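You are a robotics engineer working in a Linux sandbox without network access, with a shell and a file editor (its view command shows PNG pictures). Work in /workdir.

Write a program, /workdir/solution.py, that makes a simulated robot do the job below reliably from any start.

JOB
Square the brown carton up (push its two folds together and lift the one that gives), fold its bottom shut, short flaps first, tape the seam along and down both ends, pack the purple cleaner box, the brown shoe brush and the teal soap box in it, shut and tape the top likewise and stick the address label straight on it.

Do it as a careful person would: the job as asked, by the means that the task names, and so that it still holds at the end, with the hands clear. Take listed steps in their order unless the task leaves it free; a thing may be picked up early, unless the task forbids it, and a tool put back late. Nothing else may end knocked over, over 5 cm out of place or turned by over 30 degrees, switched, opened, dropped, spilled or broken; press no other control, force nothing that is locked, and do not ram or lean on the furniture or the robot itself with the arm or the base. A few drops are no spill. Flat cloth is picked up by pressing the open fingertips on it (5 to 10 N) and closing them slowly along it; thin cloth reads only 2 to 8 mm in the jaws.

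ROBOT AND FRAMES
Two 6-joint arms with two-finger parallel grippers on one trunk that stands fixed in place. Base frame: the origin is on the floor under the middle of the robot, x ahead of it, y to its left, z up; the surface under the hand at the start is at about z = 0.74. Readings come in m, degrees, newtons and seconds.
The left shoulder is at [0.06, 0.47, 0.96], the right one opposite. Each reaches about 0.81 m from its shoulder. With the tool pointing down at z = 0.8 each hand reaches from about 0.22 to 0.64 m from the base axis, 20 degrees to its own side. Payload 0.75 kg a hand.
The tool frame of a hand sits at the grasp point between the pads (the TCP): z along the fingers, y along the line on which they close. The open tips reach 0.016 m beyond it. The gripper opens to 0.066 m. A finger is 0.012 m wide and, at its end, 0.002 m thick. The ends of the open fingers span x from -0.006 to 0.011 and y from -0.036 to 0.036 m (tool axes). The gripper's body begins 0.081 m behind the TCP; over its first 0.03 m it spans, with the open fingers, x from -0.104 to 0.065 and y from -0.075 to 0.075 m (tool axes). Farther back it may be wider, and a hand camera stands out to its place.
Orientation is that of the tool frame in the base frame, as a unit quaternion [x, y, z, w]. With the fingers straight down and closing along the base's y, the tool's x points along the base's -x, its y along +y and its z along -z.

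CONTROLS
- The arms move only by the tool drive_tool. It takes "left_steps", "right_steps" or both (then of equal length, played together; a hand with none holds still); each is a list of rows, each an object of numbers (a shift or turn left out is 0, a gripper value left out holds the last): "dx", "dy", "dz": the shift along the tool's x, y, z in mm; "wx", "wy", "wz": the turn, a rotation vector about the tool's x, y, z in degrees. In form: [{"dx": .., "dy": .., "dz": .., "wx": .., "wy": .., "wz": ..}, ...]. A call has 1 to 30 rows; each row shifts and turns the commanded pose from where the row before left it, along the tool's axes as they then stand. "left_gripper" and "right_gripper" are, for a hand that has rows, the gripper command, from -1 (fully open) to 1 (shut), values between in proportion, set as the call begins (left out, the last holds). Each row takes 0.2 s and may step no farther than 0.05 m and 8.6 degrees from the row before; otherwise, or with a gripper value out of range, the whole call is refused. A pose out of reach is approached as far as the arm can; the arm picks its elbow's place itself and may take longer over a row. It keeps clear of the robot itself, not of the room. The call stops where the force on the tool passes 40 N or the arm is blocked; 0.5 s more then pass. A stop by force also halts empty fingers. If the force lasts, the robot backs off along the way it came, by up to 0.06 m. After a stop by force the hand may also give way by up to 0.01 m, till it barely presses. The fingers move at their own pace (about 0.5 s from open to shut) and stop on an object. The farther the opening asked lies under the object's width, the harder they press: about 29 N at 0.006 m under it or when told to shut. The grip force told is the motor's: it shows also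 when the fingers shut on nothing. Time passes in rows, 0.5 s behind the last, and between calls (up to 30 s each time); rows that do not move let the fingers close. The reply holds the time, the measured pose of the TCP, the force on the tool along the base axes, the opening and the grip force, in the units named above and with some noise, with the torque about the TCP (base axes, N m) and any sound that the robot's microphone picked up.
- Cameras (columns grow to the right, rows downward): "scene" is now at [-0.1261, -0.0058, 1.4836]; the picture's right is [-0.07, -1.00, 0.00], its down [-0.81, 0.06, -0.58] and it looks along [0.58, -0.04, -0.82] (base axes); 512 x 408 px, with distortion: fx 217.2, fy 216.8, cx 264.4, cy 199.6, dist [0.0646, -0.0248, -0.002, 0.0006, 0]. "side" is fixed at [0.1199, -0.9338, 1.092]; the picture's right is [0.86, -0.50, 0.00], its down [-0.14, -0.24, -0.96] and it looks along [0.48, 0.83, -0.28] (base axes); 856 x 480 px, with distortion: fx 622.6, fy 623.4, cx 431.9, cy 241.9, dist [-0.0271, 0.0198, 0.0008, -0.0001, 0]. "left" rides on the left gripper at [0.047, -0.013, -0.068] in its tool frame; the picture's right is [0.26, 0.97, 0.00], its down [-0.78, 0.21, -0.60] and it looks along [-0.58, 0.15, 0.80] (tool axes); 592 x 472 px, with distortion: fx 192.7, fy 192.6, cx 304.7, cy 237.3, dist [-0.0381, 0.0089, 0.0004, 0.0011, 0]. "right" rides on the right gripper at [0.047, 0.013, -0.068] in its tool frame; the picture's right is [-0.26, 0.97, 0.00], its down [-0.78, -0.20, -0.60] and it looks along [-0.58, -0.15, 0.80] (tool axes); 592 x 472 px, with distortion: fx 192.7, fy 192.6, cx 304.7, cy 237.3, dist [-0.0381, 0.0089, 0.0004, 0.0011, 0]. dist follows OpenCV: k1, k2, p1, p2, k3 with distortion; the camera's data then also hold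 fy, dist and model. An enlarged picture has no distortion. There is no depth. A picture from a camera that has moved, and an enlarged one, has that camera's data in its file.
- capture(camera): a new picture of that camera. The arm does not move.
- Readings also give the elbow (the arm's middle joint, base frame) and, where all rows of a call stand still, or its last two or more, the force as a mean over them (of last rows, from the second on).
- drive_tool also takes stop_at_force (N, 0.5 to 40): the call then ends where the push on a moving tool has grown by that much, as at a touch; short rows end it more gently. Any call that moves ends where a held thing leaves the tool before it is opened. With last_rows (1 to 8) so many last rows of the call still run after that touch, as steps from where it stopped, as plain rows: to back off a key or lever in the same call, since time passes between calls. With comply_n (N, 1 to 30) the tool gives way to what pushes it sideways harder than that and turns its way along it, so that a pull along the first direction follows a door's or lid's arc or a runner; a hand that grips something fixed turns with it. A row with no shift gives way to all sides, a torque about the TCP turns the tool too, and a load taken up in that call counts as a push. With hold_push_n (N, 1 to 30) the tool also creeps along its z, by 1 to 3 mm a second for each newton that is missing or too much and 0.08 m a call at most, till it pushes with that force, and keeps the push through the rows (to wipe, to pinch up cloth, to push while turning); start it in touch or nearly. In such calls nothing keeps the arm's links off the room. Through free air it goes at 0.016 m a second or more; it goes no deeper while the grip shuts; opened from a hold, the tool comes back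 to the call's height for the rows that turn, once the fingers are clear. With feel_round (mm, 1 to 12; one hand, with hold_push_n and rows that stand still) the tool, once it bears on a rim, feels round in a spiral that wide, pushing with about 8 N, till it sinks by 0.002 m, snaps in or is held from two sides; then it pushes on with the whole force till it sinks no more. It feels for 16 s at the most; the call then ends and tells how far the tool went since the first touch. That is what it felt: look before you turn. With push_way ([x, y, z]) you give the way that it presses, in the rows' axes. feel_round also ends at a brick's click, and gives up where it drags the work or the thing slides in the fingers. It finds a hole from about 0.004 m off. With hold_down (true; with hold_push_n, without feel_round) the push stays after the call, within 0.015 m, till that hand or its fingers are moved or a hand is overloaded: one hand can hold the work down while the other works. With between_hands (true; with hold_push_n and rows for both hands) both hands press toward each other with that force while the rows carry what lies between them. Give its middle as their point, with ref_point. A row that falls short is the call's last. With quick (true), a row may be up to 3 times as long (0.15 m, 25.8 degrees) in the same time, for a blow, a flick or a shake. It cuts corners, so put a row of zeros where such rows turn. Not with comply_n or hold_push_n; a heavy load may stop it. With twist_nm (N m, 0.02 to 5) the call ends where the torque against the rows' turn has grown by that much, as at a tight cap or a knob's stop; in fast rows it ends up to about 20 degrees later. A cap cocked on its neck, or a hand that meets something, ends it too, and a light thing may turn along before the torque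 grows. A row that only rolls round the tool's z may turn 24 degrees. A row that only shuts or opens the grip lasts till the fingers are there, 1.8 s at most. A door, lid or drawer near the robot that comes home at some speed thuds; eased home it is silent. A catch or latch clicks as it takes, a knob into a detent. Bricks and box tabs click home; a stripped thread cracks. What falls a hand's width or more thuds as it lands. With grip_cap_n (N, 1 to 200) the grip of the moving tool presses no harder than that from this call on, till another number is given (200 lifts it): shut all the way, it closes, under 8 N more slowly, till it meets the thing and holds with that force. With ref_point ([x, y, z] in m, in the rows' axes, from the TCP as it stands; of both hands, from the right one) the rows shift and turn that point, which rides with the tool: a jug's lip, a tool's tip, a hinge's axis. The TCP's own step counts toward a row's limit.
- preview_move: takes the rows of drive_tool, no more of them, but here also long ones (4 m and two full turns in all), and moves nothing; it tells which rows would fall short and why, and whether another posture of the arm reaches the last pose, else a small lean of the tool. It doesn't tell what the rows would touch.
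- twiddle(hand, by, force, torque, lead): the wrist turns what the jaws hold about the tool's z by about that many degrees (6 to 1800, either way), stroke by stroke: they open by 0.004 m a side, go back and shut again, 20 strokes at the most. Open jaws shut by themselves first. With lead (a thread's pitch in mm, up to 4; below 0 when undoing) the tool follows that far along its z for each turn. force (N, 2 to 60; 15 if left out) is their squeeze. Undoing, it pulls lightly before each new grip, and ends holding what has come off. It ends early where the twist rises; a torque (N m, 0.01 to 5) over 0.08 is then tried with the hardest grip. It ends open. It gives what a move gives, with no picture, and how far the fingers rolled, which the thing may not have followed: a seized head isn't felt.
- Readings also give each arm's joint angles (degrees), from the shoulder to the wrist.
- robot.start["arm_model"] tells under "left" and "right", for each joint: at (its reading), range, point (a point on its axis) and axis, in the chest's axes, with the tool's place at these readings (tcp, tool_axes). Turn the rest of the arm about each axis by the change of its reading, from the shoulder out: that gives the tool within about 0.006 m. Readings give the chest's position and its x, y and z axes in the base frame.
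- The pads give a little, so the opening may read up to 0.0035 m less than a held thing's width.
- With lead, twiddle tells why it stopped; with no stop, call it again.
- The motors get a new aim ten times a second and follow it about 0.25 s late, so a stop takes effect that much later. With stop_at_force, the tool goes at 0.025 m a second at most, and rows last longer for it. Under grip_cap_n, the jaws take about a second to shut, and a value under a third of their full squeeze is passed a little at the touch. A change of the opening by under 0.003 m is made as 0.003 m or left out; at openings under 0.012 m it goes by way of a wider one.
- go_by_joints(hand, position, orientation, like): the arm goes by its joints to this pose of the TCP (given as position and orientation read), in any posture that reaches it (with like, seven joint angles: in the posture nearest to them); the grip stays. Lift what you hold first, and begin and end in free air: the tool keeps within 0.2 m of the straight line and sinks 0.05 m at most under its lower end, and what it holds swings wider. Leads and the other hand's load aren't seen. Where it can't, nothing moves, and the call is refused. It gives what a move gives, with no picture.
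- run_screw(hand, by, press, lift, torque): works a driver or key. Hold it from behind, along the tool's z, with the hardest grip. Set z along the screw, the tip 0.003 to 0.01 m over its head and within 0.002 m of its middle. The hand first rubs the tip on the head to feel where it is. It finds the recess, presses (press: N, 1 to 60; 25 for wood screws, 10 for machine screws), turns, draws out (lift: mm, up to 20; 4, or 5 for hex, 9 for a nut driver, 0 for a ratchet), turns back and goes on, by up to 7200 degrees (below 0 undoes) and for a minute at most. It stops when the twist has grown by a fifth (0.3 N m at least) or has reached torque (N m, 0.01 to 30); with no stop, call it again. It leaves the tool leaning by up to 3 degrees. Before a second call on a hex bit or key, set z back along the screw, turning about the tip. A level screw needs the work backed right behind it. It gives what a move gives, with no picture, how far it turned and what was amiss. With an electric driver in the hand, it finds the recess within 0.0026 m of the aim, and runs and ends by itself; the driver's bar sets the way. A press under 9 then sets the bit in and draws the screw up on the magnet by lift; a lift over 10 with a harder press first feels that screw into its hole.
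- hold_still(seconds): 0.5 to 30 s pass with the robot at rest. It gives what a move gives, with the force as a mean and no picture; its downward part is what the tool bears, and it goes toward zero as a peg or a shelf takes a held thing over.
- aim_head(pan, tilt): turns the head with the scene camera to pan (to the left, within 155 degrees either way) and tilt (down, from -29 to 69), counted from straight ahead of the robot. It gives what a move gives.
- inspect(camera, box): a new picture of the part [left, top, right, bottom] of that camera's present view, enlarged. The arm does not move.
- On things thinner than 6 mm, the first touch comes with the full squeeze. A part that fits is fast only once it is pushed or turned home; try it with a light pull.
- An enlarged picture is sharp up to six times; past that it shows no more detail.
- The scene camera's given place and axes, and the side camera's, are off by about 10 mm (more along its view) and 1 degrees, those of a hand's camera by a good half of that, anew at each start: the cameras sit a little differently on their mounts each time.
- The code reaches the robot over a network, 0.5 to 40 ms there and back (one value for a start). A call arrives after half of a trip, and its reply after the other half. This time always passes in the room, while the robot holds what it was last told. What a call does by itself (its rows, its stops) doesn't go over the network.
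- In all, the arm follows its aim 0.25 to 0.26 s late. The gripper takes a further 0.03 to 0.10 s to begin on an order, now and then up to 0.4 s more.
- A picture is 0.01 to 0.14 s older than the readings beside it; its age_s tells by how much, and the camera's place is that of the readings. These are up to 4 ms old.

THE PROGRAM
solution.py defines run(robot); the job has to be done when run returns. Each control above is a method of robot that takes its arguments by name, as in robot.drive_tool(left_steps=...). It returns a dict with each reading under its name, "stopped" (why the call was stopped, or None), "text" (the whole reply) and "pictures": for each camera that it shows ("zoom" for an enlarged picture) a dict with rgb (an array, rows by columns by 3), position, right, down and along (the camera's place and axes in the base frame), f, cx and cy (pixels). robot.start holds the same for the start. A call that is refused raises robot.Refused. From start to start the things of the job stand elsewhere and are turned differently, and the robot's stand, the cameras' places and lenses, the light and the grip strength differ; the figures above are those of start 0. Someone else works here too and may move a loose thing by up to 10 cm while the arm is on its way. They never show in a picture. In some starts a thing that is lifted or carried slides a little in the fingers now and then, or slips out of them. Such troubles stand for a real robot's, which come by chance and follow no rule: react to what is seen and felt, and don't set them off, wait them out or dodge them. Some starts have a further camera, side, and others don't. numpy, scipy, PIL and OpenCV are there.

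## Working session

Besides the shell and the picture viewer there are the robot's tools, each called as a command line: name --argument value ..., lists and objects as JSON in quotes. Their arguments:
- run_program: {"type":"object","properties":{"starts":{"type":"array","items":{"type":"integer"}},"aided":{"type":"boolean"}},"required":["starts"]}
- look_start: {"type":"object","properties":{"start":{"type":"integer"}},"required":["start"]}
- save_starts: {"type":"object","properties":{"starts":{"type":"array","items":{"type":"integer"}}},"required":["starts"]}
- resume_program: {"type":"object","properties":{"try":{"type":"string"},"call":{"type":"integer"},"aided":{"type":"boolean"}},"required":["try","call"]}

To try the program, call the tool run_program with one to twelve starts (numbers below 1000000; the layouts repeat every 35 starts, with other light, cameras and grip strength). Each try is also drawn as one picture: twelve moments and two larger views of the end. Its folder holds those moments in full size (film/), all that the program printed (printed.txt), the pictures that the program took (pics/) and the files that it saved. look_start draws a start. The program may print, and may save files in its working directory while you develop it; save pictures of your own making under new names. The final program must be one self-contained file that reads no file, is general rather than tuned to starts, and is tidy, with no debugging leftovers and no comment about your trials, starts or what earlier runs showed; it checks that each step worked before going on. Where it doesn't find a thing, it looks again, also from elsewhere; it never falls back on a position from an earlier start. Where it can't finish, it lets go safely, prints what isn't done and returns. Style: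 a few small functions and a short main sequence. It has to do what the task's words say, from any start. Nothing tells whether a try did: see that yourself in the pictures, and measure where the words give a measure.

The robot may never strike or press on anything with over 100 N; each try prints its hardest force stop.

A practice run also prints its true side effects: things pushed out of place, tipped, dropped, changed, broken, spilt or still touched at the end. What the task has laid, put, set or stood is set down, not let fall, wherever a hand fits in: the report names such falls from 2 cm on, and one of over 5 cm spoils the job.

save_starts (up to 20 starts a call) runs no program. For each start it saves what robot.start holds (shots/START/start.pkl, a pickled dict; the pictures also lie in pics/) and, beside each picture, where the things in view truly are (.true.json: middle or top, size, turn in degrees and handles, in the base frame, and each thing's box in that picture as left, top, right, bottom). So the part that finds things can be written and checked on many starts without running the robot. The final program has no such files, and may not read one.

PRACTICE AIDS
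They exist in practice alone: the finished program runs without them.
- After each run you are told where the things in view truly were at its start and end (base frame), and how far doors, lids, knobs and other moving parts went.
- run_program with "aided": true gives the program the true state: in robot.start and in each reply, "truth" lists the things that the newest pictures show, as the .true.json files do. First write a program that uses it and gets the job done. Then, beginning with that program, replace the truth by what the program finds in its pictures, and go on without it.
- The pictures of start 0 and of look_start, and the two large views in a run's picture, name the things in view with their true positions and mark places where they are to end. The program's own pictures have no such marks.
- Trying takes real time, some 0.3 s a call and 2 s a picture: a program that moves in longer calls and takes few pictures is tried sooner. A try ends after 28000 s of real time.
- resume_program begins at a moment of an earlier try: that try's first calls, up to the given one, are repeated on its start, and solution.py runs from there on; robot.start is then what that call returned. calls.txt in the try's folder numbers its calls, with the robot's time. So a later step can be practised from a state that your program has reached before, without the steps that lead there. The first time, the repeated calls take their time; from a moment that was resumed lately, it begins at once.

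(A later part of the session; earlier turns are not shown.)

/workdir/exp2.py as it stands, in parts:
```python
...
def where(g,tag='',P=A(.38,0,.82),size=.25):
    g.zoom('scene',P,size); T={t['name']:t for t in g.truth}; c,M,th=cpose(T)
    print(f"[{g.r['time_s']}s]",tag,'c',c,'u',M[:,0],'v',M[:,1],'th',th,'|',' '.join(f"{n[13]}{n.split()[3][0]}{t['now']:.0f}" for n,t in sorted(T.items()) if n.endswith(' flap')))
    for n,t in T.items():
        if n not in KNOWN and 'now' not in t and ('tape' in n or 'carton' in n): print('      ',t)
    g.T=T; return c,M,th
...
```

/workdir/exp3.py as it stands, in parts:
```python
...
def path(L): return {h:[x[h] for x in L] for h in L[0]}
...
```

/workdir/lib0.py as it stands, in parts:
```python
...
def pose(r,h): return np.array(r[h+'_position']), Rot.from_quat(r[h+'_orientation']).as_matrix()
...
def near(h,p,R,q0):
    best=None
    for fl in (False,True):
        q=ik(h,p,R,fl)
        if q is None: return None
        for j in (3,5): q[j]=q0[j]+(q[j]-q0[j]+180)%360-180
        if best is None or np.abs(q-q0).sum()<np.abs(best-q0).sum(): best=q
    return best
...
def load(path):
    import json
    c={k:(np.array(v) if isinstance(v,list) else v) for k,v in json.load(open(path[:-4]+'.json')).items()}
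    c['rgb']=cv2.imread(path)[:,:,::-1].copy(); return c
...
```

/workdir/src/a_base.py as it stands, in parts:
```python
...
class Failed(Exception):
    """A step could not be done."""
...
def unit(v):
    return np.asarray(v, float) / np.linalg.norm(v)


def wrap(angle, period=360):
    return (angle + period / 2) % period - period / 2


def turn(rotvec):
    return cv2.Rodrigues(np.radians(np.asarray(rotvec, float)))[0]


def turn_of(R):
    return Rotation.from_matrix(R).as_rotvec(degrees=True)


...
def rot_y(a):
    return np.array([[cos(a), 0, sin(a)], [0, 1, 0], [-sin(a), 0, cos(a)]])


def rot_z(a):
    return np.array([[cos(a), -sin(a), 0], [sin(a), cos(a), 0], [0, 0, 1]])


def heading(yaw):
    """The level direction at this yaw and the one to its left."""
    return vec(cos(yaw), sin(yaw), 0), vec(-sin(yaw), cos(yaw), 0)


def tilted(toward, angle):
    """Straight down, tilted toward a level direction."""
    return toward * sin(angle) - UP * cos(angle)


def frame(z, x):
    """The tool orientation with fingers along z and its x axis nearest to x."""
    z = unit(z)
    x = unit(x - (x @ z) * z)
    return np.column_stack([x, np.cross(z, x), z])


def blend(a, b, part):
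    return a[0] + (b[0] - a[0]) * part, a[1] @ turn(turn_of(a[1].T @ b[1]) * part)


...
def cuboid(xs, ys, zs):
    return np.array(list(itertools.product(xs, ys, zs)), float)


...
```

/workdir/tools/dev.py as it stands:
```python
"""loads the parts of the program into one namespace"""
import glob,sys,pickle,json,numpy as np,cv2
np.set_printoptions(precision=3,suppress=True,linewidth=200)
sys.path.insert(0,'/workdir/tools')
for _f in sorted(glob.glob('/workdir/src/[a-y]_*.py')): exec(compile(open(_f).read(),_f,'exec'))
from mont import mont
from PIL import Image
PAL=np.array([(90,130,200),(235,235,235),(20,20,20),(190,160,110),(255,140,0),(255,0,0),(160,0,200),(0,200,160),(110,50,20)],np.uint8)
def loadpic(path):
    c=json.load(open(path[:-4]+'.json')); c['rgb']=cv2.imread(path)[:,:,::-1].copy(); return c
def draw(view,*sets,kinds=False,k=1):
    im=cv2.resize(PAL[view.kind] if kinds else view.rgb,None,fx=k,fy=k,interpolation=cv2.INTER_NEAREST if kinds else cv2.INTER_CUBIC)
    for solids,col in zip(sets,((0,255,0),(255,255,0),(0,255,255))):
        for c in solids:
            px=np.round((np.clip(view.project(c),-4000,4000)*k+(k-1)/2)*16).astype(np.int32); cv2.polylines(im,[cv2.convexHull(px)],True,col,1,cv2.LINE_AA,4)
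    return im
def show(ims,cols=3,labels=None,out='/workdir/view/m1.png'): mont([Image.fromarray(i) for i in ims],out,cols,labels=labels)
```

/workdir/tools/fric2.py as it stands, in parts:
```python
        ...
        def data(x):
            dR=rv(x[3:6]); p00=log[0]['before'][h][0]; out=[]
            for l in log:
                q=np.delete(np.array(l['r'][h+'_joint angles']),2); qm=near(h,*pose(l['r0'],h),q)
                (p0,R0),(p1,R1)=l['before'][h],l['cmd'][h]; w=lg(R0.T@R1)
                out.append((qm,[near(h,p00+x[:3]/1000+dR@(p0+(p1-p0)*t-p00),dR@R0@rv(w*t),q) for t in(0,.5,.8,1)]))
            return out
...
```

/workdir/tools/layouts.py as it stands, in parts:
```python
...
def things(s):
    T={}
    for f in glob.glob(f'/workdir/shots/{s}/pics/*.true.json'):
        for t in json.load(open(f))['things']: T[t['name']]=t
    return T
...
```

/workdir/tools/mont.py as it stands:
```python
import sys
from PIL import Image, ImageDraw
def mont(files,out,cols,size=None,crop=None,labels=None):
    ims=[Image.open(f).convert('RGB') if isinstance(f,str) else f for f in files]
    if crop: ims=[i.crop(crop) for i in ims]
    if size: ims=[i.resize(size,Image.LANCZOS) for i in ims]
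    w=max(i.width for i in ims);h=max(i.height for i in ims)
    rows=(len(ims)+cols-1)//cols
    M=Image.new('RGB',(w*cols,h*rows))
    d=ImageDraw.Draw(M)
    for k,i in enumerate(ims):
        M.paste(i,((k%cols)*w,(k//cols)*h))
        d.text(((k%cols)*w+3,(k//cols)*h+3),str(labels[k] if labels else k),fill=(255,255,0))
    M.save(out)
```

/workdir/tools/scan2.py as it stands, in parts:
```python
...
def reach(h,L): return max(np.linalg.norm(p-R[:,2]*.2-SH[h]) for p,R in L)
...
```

View /workdir/view/m2.png

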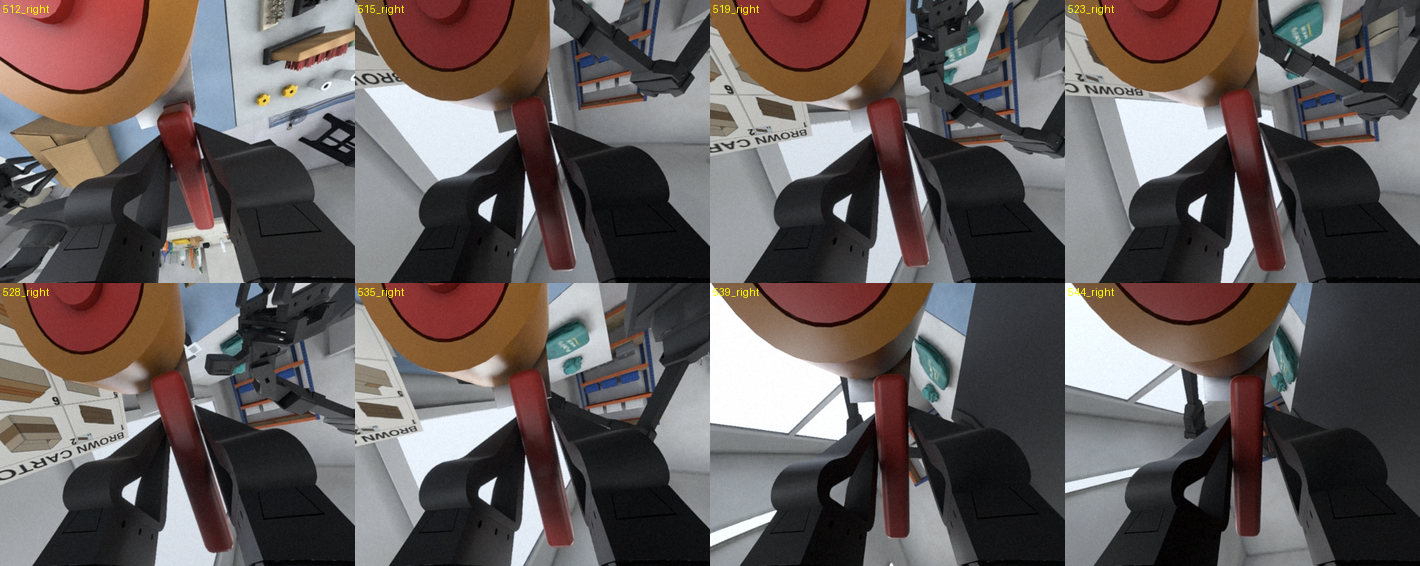

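View /workdir/view/m1.png

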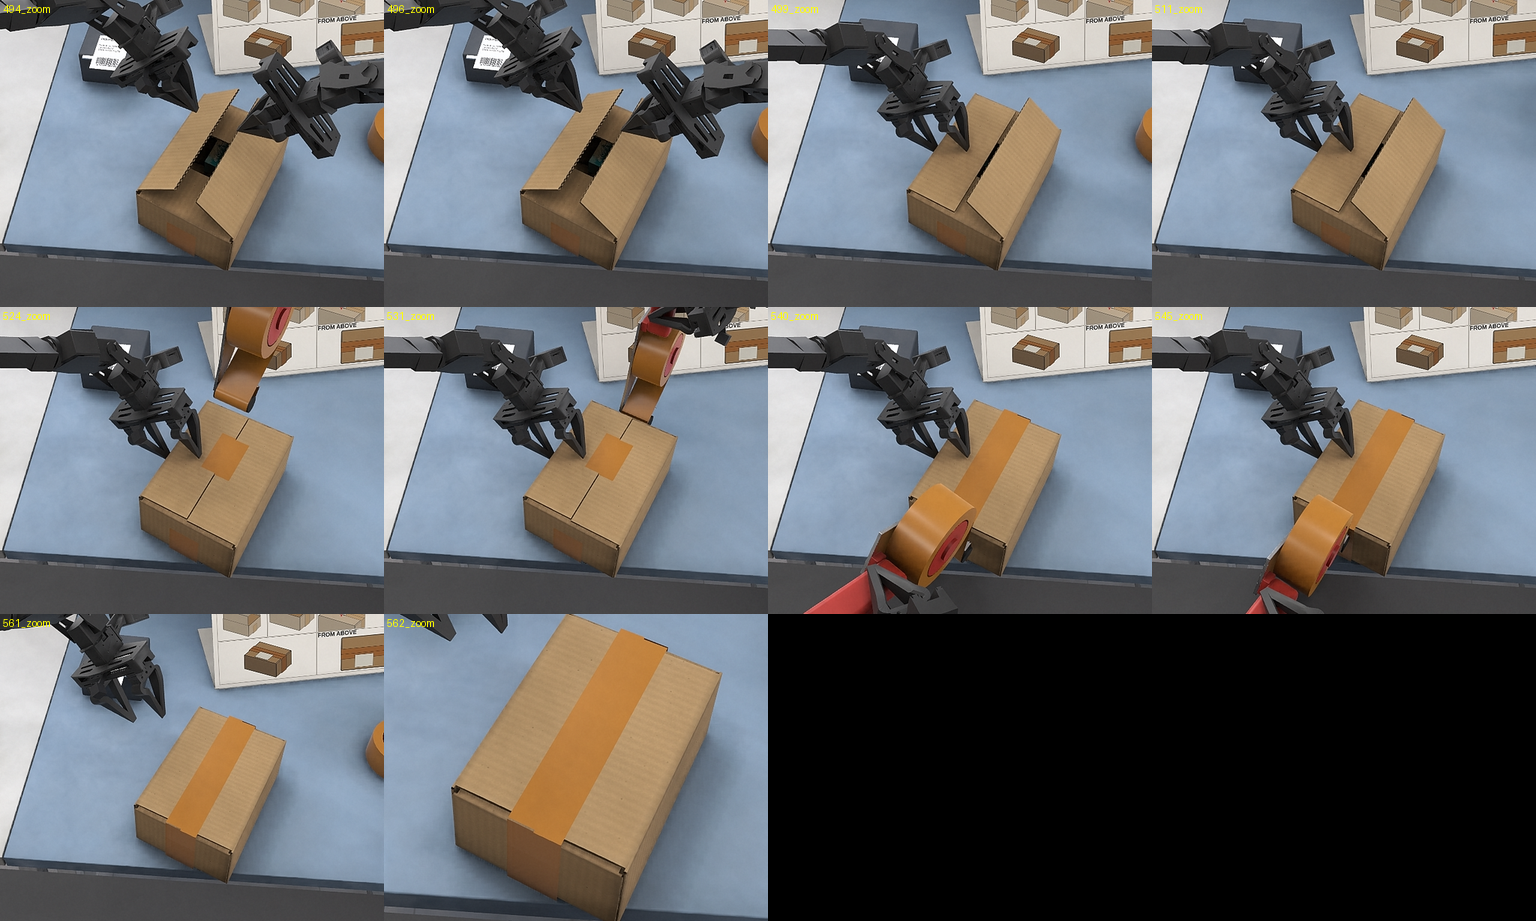

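```bash
cd /workdir/tools; df -h /workdir | tail -1; python - <<'E'
from dev import *
sys.path.insert(0,'/workdir'); import lib0
from layouts import things
E=[]
for s in (14,20,29,34):
  for d in pickle.load(open(f'/workdir/runs/069_start{s}/data.pkl','rb')):
    if d[0] in('tip','held'):
        p,R=lib0.pose(d[2],d[1]); q=np.delete(np.array(d[2][d[1]+'_joint angles']),2); p2,R2=lib0.fk(d[1],q)[:2]; E.append(np.r_[(p2-p)*1000,turn_of(R.T@R2),q-lib0.near(d[1],p,R,q)])
print(np.mean(E,0),np.std(E,0),sep='\n'); print(d[2].keys() if len(d)>2 else ''); 
print({k:v for k,v in loadpic('/workdir/runs/069_start34/pics/007_zoom.json'[:-5]+'.png').items() if k!='rgb'})
o=[]
for s in range(35):
    T=things(s); st=pickle.load(open(f'/workdir/shots/{s}/start.pkl','rb'))
    o.append((round(T['purple cleaner box']['foot_top_z'][0],3),T['address label']['centre'][2],min(st['left_position'][2],st['right_position'][2])))
print(np.min(o,0),np.max(o,0)); print(st['pictures']['right'].keys(), st.keys())
E
```

```text
/dev/vda        252G  2.4G   79G   3% /
[ 0.267 -0.103 -0.353  0.001  0.055  0.016  0.014  0.125 -0.117  0.037  0.009 -0.077]
[0.231 0.48  0.336 0.064 0.056 0.069 0.037 0.046 0.063 0.138 0.076 0.143]
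dict_keys(['stopped', 'text', 'time_s', 'left_position', 'left_orientation', 'left_contact_force', 'left_ft_torque', 'left_gripper_width', 'left_gripper_force', 'left_joint angles', 'left_elbow', 'right_position', 'right_orientation', 'right_contact_force', 'right_ft_torque', 'right_gripper_width', 'right_gripper_force', 'right_joint angles', 'right_elbow', "left joints allow a turn about the tool's z of", 'chest position', 'chest axes', 'head pan, tilt', 'truth', 'pictures'])
{'position': [-0.1225, -0.0, 1.4877], 'right': [-0.0003, -1.0, 0.0], 'down': [-0.7873, 0.0002, -0.6166], 'along': [0.6166, -0.0002, -0.7873], 'f': 808.8, 'cx': 130.6, 'cy': 199.2, 'age_s': 0.042}
[0.74  0.815 0.937] [0.74  0.815 1.073]
dict_keys(['position', 'right', 'down', 'along', 'f', 'cx', 'cy', 'fy', 'dist', 'model', 'age_s', 'rgb']) dict_keys(['stopped', 'text', 'time_s', 'left_position', 'left_orientation', 'left_contact_force', 'left_ft_torque', 'left_gripper_width', 'left_gripper_force', 'left_joint angles', 'left_elbow', 'right_position', 'right_orientation', 'right_contact_force', 'right_ft_torque', 'right_gripper_width', 'right_gripper_force', 'right_joint angles', 'right_elbow', 'chest position', 'chest axes', 'head pan, tilt', 'pictures', 'arm_model'])
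```

```bash
cd /workdir; cat > src/b_robot.py <<'E'


# ------------------------------------------------------------------ the arms

SHOULDER = {LEFT: vec(.06, .47, .96), RIGHT: vec(.06, -.47, .96)}
UPPER_ARM, FOREARM, HAND, KINK = .3059, .3, .2, 11.2
LIMITS = np.array([(-175, 175), (-104, 70), (2, 178), (-175, 175), (-105, 126), (-175, 175)])
PLAY = vec(.22, .75, .56, .31, .36, .3)     # friction keeps each joint this far behind its aim
FINGERTIP, OPEN = vec(.003, 0, .016), .066
DOWN = np.diag([-1.0, 1.0, -1.0])
REST = {LEFT: (vec(.28, .50, 1.05), DOWN), RIGHT: (vec(.28, -.55, 1.05), DOWN)}


def forward(hand, q):
    s = -SIDE[hand]
    upper, fore = rot_z(s * q[0]) @ rot_y(q[1] + KINK), rot_z(s * q[0]) @ rot_y(q[1] + q[2])
    R = fore @ rot_z(s * q[3]) @ rot_y(q[4]) @ rot_z(s * q[5])
    return SHOULDER[hand] + upper[:, 2] * UPPER_ARM + fore[:, 2] * FOREARM + R[:, 2] * HAND, R


def to_wrist(hand, pose):
    return pose[0] - pose[1][:, 2] * HAND - SHOULDER[hand]


def inverse(hand, pose, near=None):
    """The joint angles for a pose (those closest to near, if given), or None out of reach."""
    d, s = to_wrist(hand, pose), -SIDE[hand]
    span = np.linalg.norm(d)
    if not .1 < span < UPPER_ARM + FOREARM - .002:
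        return None
    pan, dip = np.degrees([math.atan2(d[1], d[0]), math.acos(d[2] / span)])
    upper = dip - math.degrees(math.acos((UPPER_ARM ** 2 + span ** 2 - FOREARM ** 2) / (2 * UPPER_ARM * span)))
    fore = dip + math.degrees(math.acos((FOREARM ** 2 + span ** 2 - UPPER_ARM ** 2) / (2 * FOREARM * span)))
    M = (rot_z(pan) @ rot_y(fore)).T @ pose[1]
    wrist = np.degrees([s * math.atan2(M[1, 2], M[0, 2]), math.acos(np.clip(M[2, 2], -1, 1)),
                        s * math.atan2(M[2, 1], -M[2, 0])])
    q = vec(s * pan, upper - KINK, fore - upper + KINK, *wrist)
    if near is None:
        return q
    flipped = q * vec(1, 1, 1, 1, -1, 1) + vec(0, 0, 0, 180, 0, 180)
    return min((near + wrap(k - near) for k in (q, flipped)), key=lambda k: np.abs(k - near).sum())


def room(q):
    """How far the joints are from their ends."""
    return -99.0 if q is None else float(np.minimum(q - LIMITS[:, 0], LIMITS[:, 1] - q).min())


def by_tip(point, R):
    return point - R @ FINGERTIP, R


def leaning(hand, pose):
    """The pose, with the wrist leant toward the shoulder as far as the arm's length calls for."""
    p, R = pose
    for _ in range(40):
        d = to_wrist(hand, (p, R))
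        if np.linalg.norm(d) < .585:
            break
        R = turn(unit(np.cross(R[:, 2], d)) * 1.5) @ R
    return p, R


def rows_between(a, b, step, angle):
    distance, rotation = np.linalg.norm(b[0] - a[0]), np.linalg.norm(turn_of(a[1].T @ b[1]))
    return max(1, math.ceil(max(distance / step, rotation / angle) - 1e-6))


class Arm:
    """Where one arm is meant to be, and what is known of its errors."""

    def __init__(self, hand, reply):
        self.hand = hand
        self.offset = np.zeros(6)           # true joint angles minus those read
        self.loaded = False
        self.start_from(reply)

    def reading(self, reply):
        return np.delete(reply[f"{self.hand}_joint angles"], 2)

    def start_from(self, reply):
        self.joints = self.reading(reply) + self.offset
        self.way, self.bias = np.zeros(6), np.zeros(6)
        self.command = self.aim(self.joints)

    def aim(self, q):
        """The command that brings the arm to these joint angles in spite of its weight and friction."""
        upper, fore = sin(q[1] + KINK), sin(q[1] + q[2])
        hand = fore * cos(q[4]) + cos(q[1] + q[2]) * cos(q[3]) * sin(q[4])
        sag = vec(0, 1.17 * upper + .68 * fore + .16 * hand, .32 * fore + .13 * hand, 0, 0, 0)
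        play = PLAY + vec(0, .39 * abs(sag[1]), 0, 0, 0, 0)
        return forward(self.hand, q - self.offset + self.bias + play * self.way - sag)

    def aims(self, path):
        """The commands for a path of joint angles; the first one only takes up the play."""
        commands = []
        for q in path:
            self.way = np.where(np.abs(q - self.joints) > .02, np.sign(q - self.joints), self.way)
            commands += [self.aim(q)] if commands else [self.aim(self.joints), self.aim(q)]
            self.joints = q
        return commands

    def row(self, pose):
        p, R = self.command
        self.command = pose
        step = np.r_[R.T @ (pose[0] - p) * 1000, turn_of(R.T @ pose[1])]
        return dict(zip(("dx", "dy", "dz", "wx", "wy", "wz"), step.tolist()))


class Rig:
    """Moves the hands to true poses. A waypoint is a dict with a pose for one hand or for each."""

    def __init__(self, robot):
        self.robot, self.reply, self.heard = robot, robot.start, []
        self.arms = {hand: Arm(hand, robot.start) for hand in SIDE}

    def joints(self, hand):
        return self.arms[hand].reading(self.reply) + self.arms[hand].offset

    def pose(self, hand):
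        return forward(hand, self.joints(hand))

    def goal(self, hand):
        return forward(hand, self.arms[hand].joints)

    def width(self, hand):
        return self.reply[f"{hand}_gripper_width"]

    def wait(self, seconds):
        self.reply = self.robot.hold_still(seconds=seconds)

    def grip(self, widths):
        """Sets the opening of the jaws; 0 shuts them."""
        for hand, width in widths.items():
            self.arms[hand].loaded &= width == 0
        self.play({hand: [self.arms[hand].command] * 3 for hand in widths}, widths)

    def take(self, hands, least, most):
        """Shuts the jaws and checks that they hold something of about the right width."""
        self.grip(dict.fromkeys(hands, 0))
        if not all(least < self.width(hand) < most for hand in hands):
            raise Failed("the jaws did not close on the thing")
        for hand in hands:
            self.arms[hand].loaded = True

    def move(self, *waypoints, step=.04, jaws=None, settle=False):
        """Moves along straight lines, by this step at most in each row."""
        paths = {hand: [self.arms[hand].joints] for waypoint in waypoints for hand in waypoint}
        for waypoint in waypoints:
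            starts = {hand: forward(hand, path[-1]) for hand, path in paths.items()}
            rows = max(rows_between(starts[hand], pose, step, 7.5) for hand, pose in waypoint.items())
            for row, (hand, path) in itertools.product(range(rows), paths.items()):
                q = inverse(hand, blend(starts[hand], waypoint.get(hand, starts[hand]), (row + 1) / rows), path[-1])
                if room(q) < 1:
                    raise Failed(f"the {hand} arm does not reach")
                path.append(q)
        self.follow(paths, jaws, settle)

    def swing(self, waypoint, point=np.zeros(3), jaws=None, settle=False):
        """Turns the wrist joints evenly to a pose, while a point in the tool's frame goes straight there."""
        ends = {hand: inverse(hand, pose) for hand, pose in waypoint.items()}
        for hand, q in ends.items():
            if room(q) < 1:
                raise Failed(f"the {hand} arm does not reach")
        rows = max(max(math.ceil(np.abs(q - self.arms[hand].joints).max() / 7),
                       rows_between(self.goal(hand), waypoint[hand], .04, 7.5)) for hand, q in ends.items())
        self.follow({hand: straightened(hand, np.linspace(self.arms[hand].joints, q, rows + 1), point)
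                     for hand, q in ends.items()}, jaws, settle)

    def follow(self, paths, jaws, settle):
        self.play({hand: self.arms[hand].aims(path[1:]) for hand, path in paths.items()}, jaws)
        for _ in range(2 if settle else 0):
            off = [hand for hand in paths if np.linalg.norm(self.pose(hand)[0] - self.goal(hand)[0]) > .002]
            for arm in map(self.arms.get, off):
                error = arm.joints - self.joints(arm.hand)
                arm.bias = np.clip(arm.bias + error, -3, 3)
                arm.way = np.where(np.abs(error) > .15, np.sign(error), arm.way)
            if off:
                self.play({hand: [self.arms[hand].aim(self.arms[hand].joints)] for hand in off})

    def play(self, commands, jaws=None):
        """Sends commanded poses as rows, in as many calls as they need."""
        jaws = jaws or {}
        count = max(map(len, commands.values()))
        commands = {hand: [self.arms[hand].command] * count for hand in jaws} | commands
        rows, last = [], {hand: self.arms[hand].command for hand in commands}
        for poses in zip(*commands.values()):
            poses = dict(zip(commands, poses))
            parts = max(rows_between(last[hand], pose, .049, 8.5) for hand, pose in poses.items())
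            rows += [{h: blend(last[h], pose, (i + 1) / parts) for h, pose in poses.items()} for i in range(parts)]
            last = poses
        grippers = {f"{hand}_gripper": 1 - 2 * min(width / OPEN, 1) for hand, width in jaws.items()}
        for first in range(0, len(rows), 30):
            steps = {f"{h}_steps": [self.arms[h].row(row[h]) for row in rows[first:first + 30]] for h in commands}
            self.reply = self.robot.drive_tool(**steps, **grippers)
            self.heard += re.findall(r"\b(rip|snap)\b", self.reply["text"])
            trouble = self.reply["stopped"] or "out of reach" in self.reply["text"] and "a pose is out of reach"
            if trouble:
                for hand in commands:
                    self.arms[hand].start_from(self.reply)
                raise Failed(trouble)

    def jump(self, hand, pose):
        """Goes by the joints through free air; this also clears any drift of the commanded pose."""
        arm = self.arms[hand]
        q = inverse(hand, pose)
        p, R = forward(hand, q - arm.offset)
        self.reply = self.robot.go_by_joints(hand=hand, position=p.tolist(), like=np.insert(q, 2, 0).tolist(),
                                             orientation=Rotation.from_matrix(R).as_quat().tolist())
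        arm.start_from(self.reply)
        if self.reply["stopped"]:
            raise Failed(self.reply["stopped"])
        arm.joints, arm.command = q, (p, R)


def straightened(hand, path, point):
    """A path of joint angles, with shoulder and elbow set so that a point in the tool's frame goes straight."""
    def place(q):
        p, R = forward(hand, q)
        return p + R @ point

    for q, target in zip(path[1:-1], np.linspace(place(path[0]), place(path[-1]), len(path))[1:-1]):
        for _ in range(3):
            here = place(q)
            J = np.column_stack([place(q + nudge) - here for nudge in np.eye(6)[:3]])
            q[:3] += np.linalg.solve(J.T @ J + 2e-7 * np.eye(3), J.T @ (target - here))
            q[2] = max(q[2], KINK + 15)
    return path
E
cd tools; cat > design.py <<'E'
"""chooses calibration poses"""
from dev import *
rng=np.random.default_rng(int(sys.argv[1]) if len(sys.argv)>1 else 0)
CAM=vec(-.1225,0,1.4877); AX=np.column_stack([vec(0,-1,0),vec(-.787,0,-.617),vec(.617,0,-.787)])
def mk(hand,x,y,z,az,tilt,roll):
    s=SIDE[hand]; d=heading(s*az)[0]; return by_tip(vec(x,s*y,z),frame(tilted(d,tilt),-d)@rot_z(s*roll))
def cloud(w=OPEN):
    P=[cuboid((-.03,.03),np.linspace(-.075,.075,7),(-.081,-.11)),cuboid(np.linspace(-.11,.062,8),(-.025,.025),(-.09,-.14)),cuboid((-.03,.03),(-.03,.03),(-.17,-.2,-.23))]
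    for s in(1,-1): P+=[cuboid((-.025,.025),(s*w/2,s*(w/2+.025)),(-.039,-.06)),cuboid((-.013,.013),(s*w/2,s*(w/2+.013)),(-.014,))]
    return np.vstack(P)
C=cloud()
def tips(hand,q): p,R=forward(hand,q); return np.array([p+R@vec(.0037,s*.033,.016) for s in(1,-1)])
def uv(P,fix): d=(P-CAM-fix[:3])@turn(fix[3:])@AX; return d[...,:2]/d[...,2:]
def ok(k):
    pose=mk(LEFT,*k); q=inverse(LEFT,pose)
    if room(q)<12 or q[4]<20 or q[2]<35: return False
    P=C@pose[1].T+pose[0]; T=tips(LEFT,q)
    if P[:,2].min()<.86 or T[:,2].min()<.86 or P[:,1].min()<.03 or T[:,1].min()<.03 or P[:,0].max()>.6: return False
    if ((P[:,0]<.24)&(P[:,2]<.92)).any(): return False
    v=unit(pose[0]-CAM)
    if abs(v@pose[1][:,2])>.62 or abs(v@pose[1][:,1])>.66: return False
    g=CAM+(T-CAM)*((.8-CAM[2])/(T[:,2:]-CAM[2]))
    if g[:,0].max()>.47 and g[:,1].min()<.3 or g[:,0].max()>.62 or g[:,1].max()>.3 and g[:,0].max()>.47: return False
    g=CAM+(T-CAM)*((.74-CAM[2])/(T[:,2:]-CAM[2]))
    return g[:,0].min()>.35 and g[:,1].max()<.3
def jac(hand,k):
    q=inverse(hand,mk(hand,*k)); i=6+6*(hand==RIGHT); T=tips(hand,q); d=np.linalg.norm(T[0]-CAM); J=np.zeros((4,18))
    for j in range(6):
        e=np.eye(6)[j]; J[:,j]=(uv(T,e*(.001 if j<3 else .1))-uv(T,e*0)).ravel()*d*1000/(1 if j<3 else .1); J[:,i+j]=(uv(tips(hand,q+e*.1),e*0)-uv(T,e*0)).ravel()*d*1e4
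    return J
PRI=np.diag(1/vec(7,7,10,1,1,1,*[1,1,1,2.5,1.5,3.5]*2)**2)
# what matters: image-plane error and orientation error at task poses
TASK=[(x,y,z,az,t,r) for x,y,z in((.33,.05,.8),(.4,.05,.92),(.45,.2,.76),(.3,.0,.9),(.52,.1,.82)) for az,t,r in((-90,40,90),(-100,80,150),(0,36,180),(-60,10,20),(-110,38,-90),(-35,60,90),(170,35,0))]
TASK=[k for k in TASK if room(inverse(LEFT,mk(LEFT,*k)))>0]
JT=np.vstack([jac(h,k) for k in TASK for h in SIDE]); W=JT.T@JT/len(JT)
def rj(hand,k):
    q=inverse(hand,mk(hand,*k)); J=np.zeros((4,18)); i=6+6*(hand==RIGHT); p,R=forward(hand,q)
    for j in range(6): p2,R2=forward(hand,q+np.eye(6)[j]*.1); J[:3,i+j]=turn_of(R2@R.T)*10; J[3,i+j]=(p2-p)[2]*1e4
    return J
JR=np.array([rj(h,k) for k in TASK for h in SIDE]); WR=np.einsum('nij,nik->jk',JR[:,:3],JR[:,:3])/len(JR)/3; WZ=JR[:,3].T@JR[:,3]/len(JR)
cand=[]
while len(cand)<500:
    k=(round(rng.uniform(.24,.42),2),round(rng.uniform(.05,.25),2),round(rng.uniform(.86,1.05),2),int(rng.integers(-18,18))*10,int(rng.integers(0,19))*5,int(rng.integers(-12,12))*15)
    if ok(k): cand.append(k)
I=[sum(jac(h,k).T@jac(h,k) for h in SIDE)/1.2**2 for k in cand]
def cost(S): Cv=np.linalg.inv(PRI+sum(I[i] for i in S)); return np.trace(Cv@W)+np.trace(Cv@WR)*1.5+.1*np.trace(Cv@WZ)
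Q=[inverse(LEFT,mk(LEFT,*k)) for k in cand]
for n in (6,9,12):
    S=list(rng.choice(len(cand),n))
    for it in range(2):
        for j in range(n): S[j]=min((i for i in range(len(cand)) if i not in S[:j]+S[j+1:]),key=lambda i:cost(S[:j]+[i]+S[j+1:]))
    Cv=np.linalg.inv(PRI+sum(I[i] for i in S)); print(n,'img mm',np.sqrt(np.trace(Cv@W)),'rot',np.sqrt(np.trace(Cv@WR)),'z',np.sqrt(np.trace(Cv@WZ)),np.sqrt(np.diag(Cv))[:12])
    if n==9:
        q0=inverse(LEFT,REST[LEFT]); L=lambda P:sum(np.abs(a-b).max() for a,b in zip([q0]+[Q[i] for i in P],[Q[i] for i in P]+[q0]))
        D={(i,j):np.abs((q0 if i<0 else Q[i])-(q0 if j<0 else Q[j])).max() for i in S+[-1] for j in S+[-1]}
        P=min(itertools.permutations(S),key=lambda P:sum(D[a,b] for a,b in zip((-1,)+P,P+(-1,)))); print(L(list(P))/35,'s')
        for i in P: print('   ',cand[i],np.round(Q[i]))
E
time python design.py
```

```text
6 img mm 0.9903580897857744 rot 0.5156446692339016 z 2.4183046025243966 [2.414 2.815 2.187 0.231 0.225 0.212 0.234 0.278 0.238 0.149 0.182 0.809]
9 img mm 0.8033323912519634 rot 0.42888834489335576 z 1.9840557064457849 [1.855 2.155 2.116 0.161 0.175 0.167 0.176 0.239 0.198 0.128 0.132 0.691]
24.94215739785222 s
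    (0.35, 0.21, 0.9, -140, 80, 0) [  15.   42.   90.   58.  107. -140.]
    (0.4, 0.15, 0.87, -180, 25, -15) [  37.   42.   63.   15.   96. -129.]
    (0.24, 0.12, 1.04, -40, 75, -180) [  85.  -17.  142. -105.   45.  -55.]
    (0.29, 0.07, 0.96, -40, 90, 135) [  76.   17.  138. -141.   70.   43.]
    (0.34, 0.08, 0.9, -80, 55, 75) [ 41.  12. 124.  97.  31. 162.]
    (0.24, 0.17, 1.0, -100, 90, 120) [ 22.   4. 145. 101.  84.  92.]
    (0.28, 0.08, 0.87, -140, 25, -135) [49. 25. 94. 28. 65. 31.]
    (0.24, 0.13, 1.05, -140, 15, -135) [53.  4. 86. 15. 90. 48.]
    (0.4, 0.21, 0.87, -140, 15, -150) [30. 24. 92. 15. 70. 34.]
12 img mm 0.7075785000465875 rot 0.36303059543926786 z 1.6909689905029572 [1.629 1.917 1.696 0.153 0.162 0.138 0.149 0.204 0.152 0.1   0.119 0.587]
real	0m5.211s
user	0m5.340s
sys	0m0.052s
```

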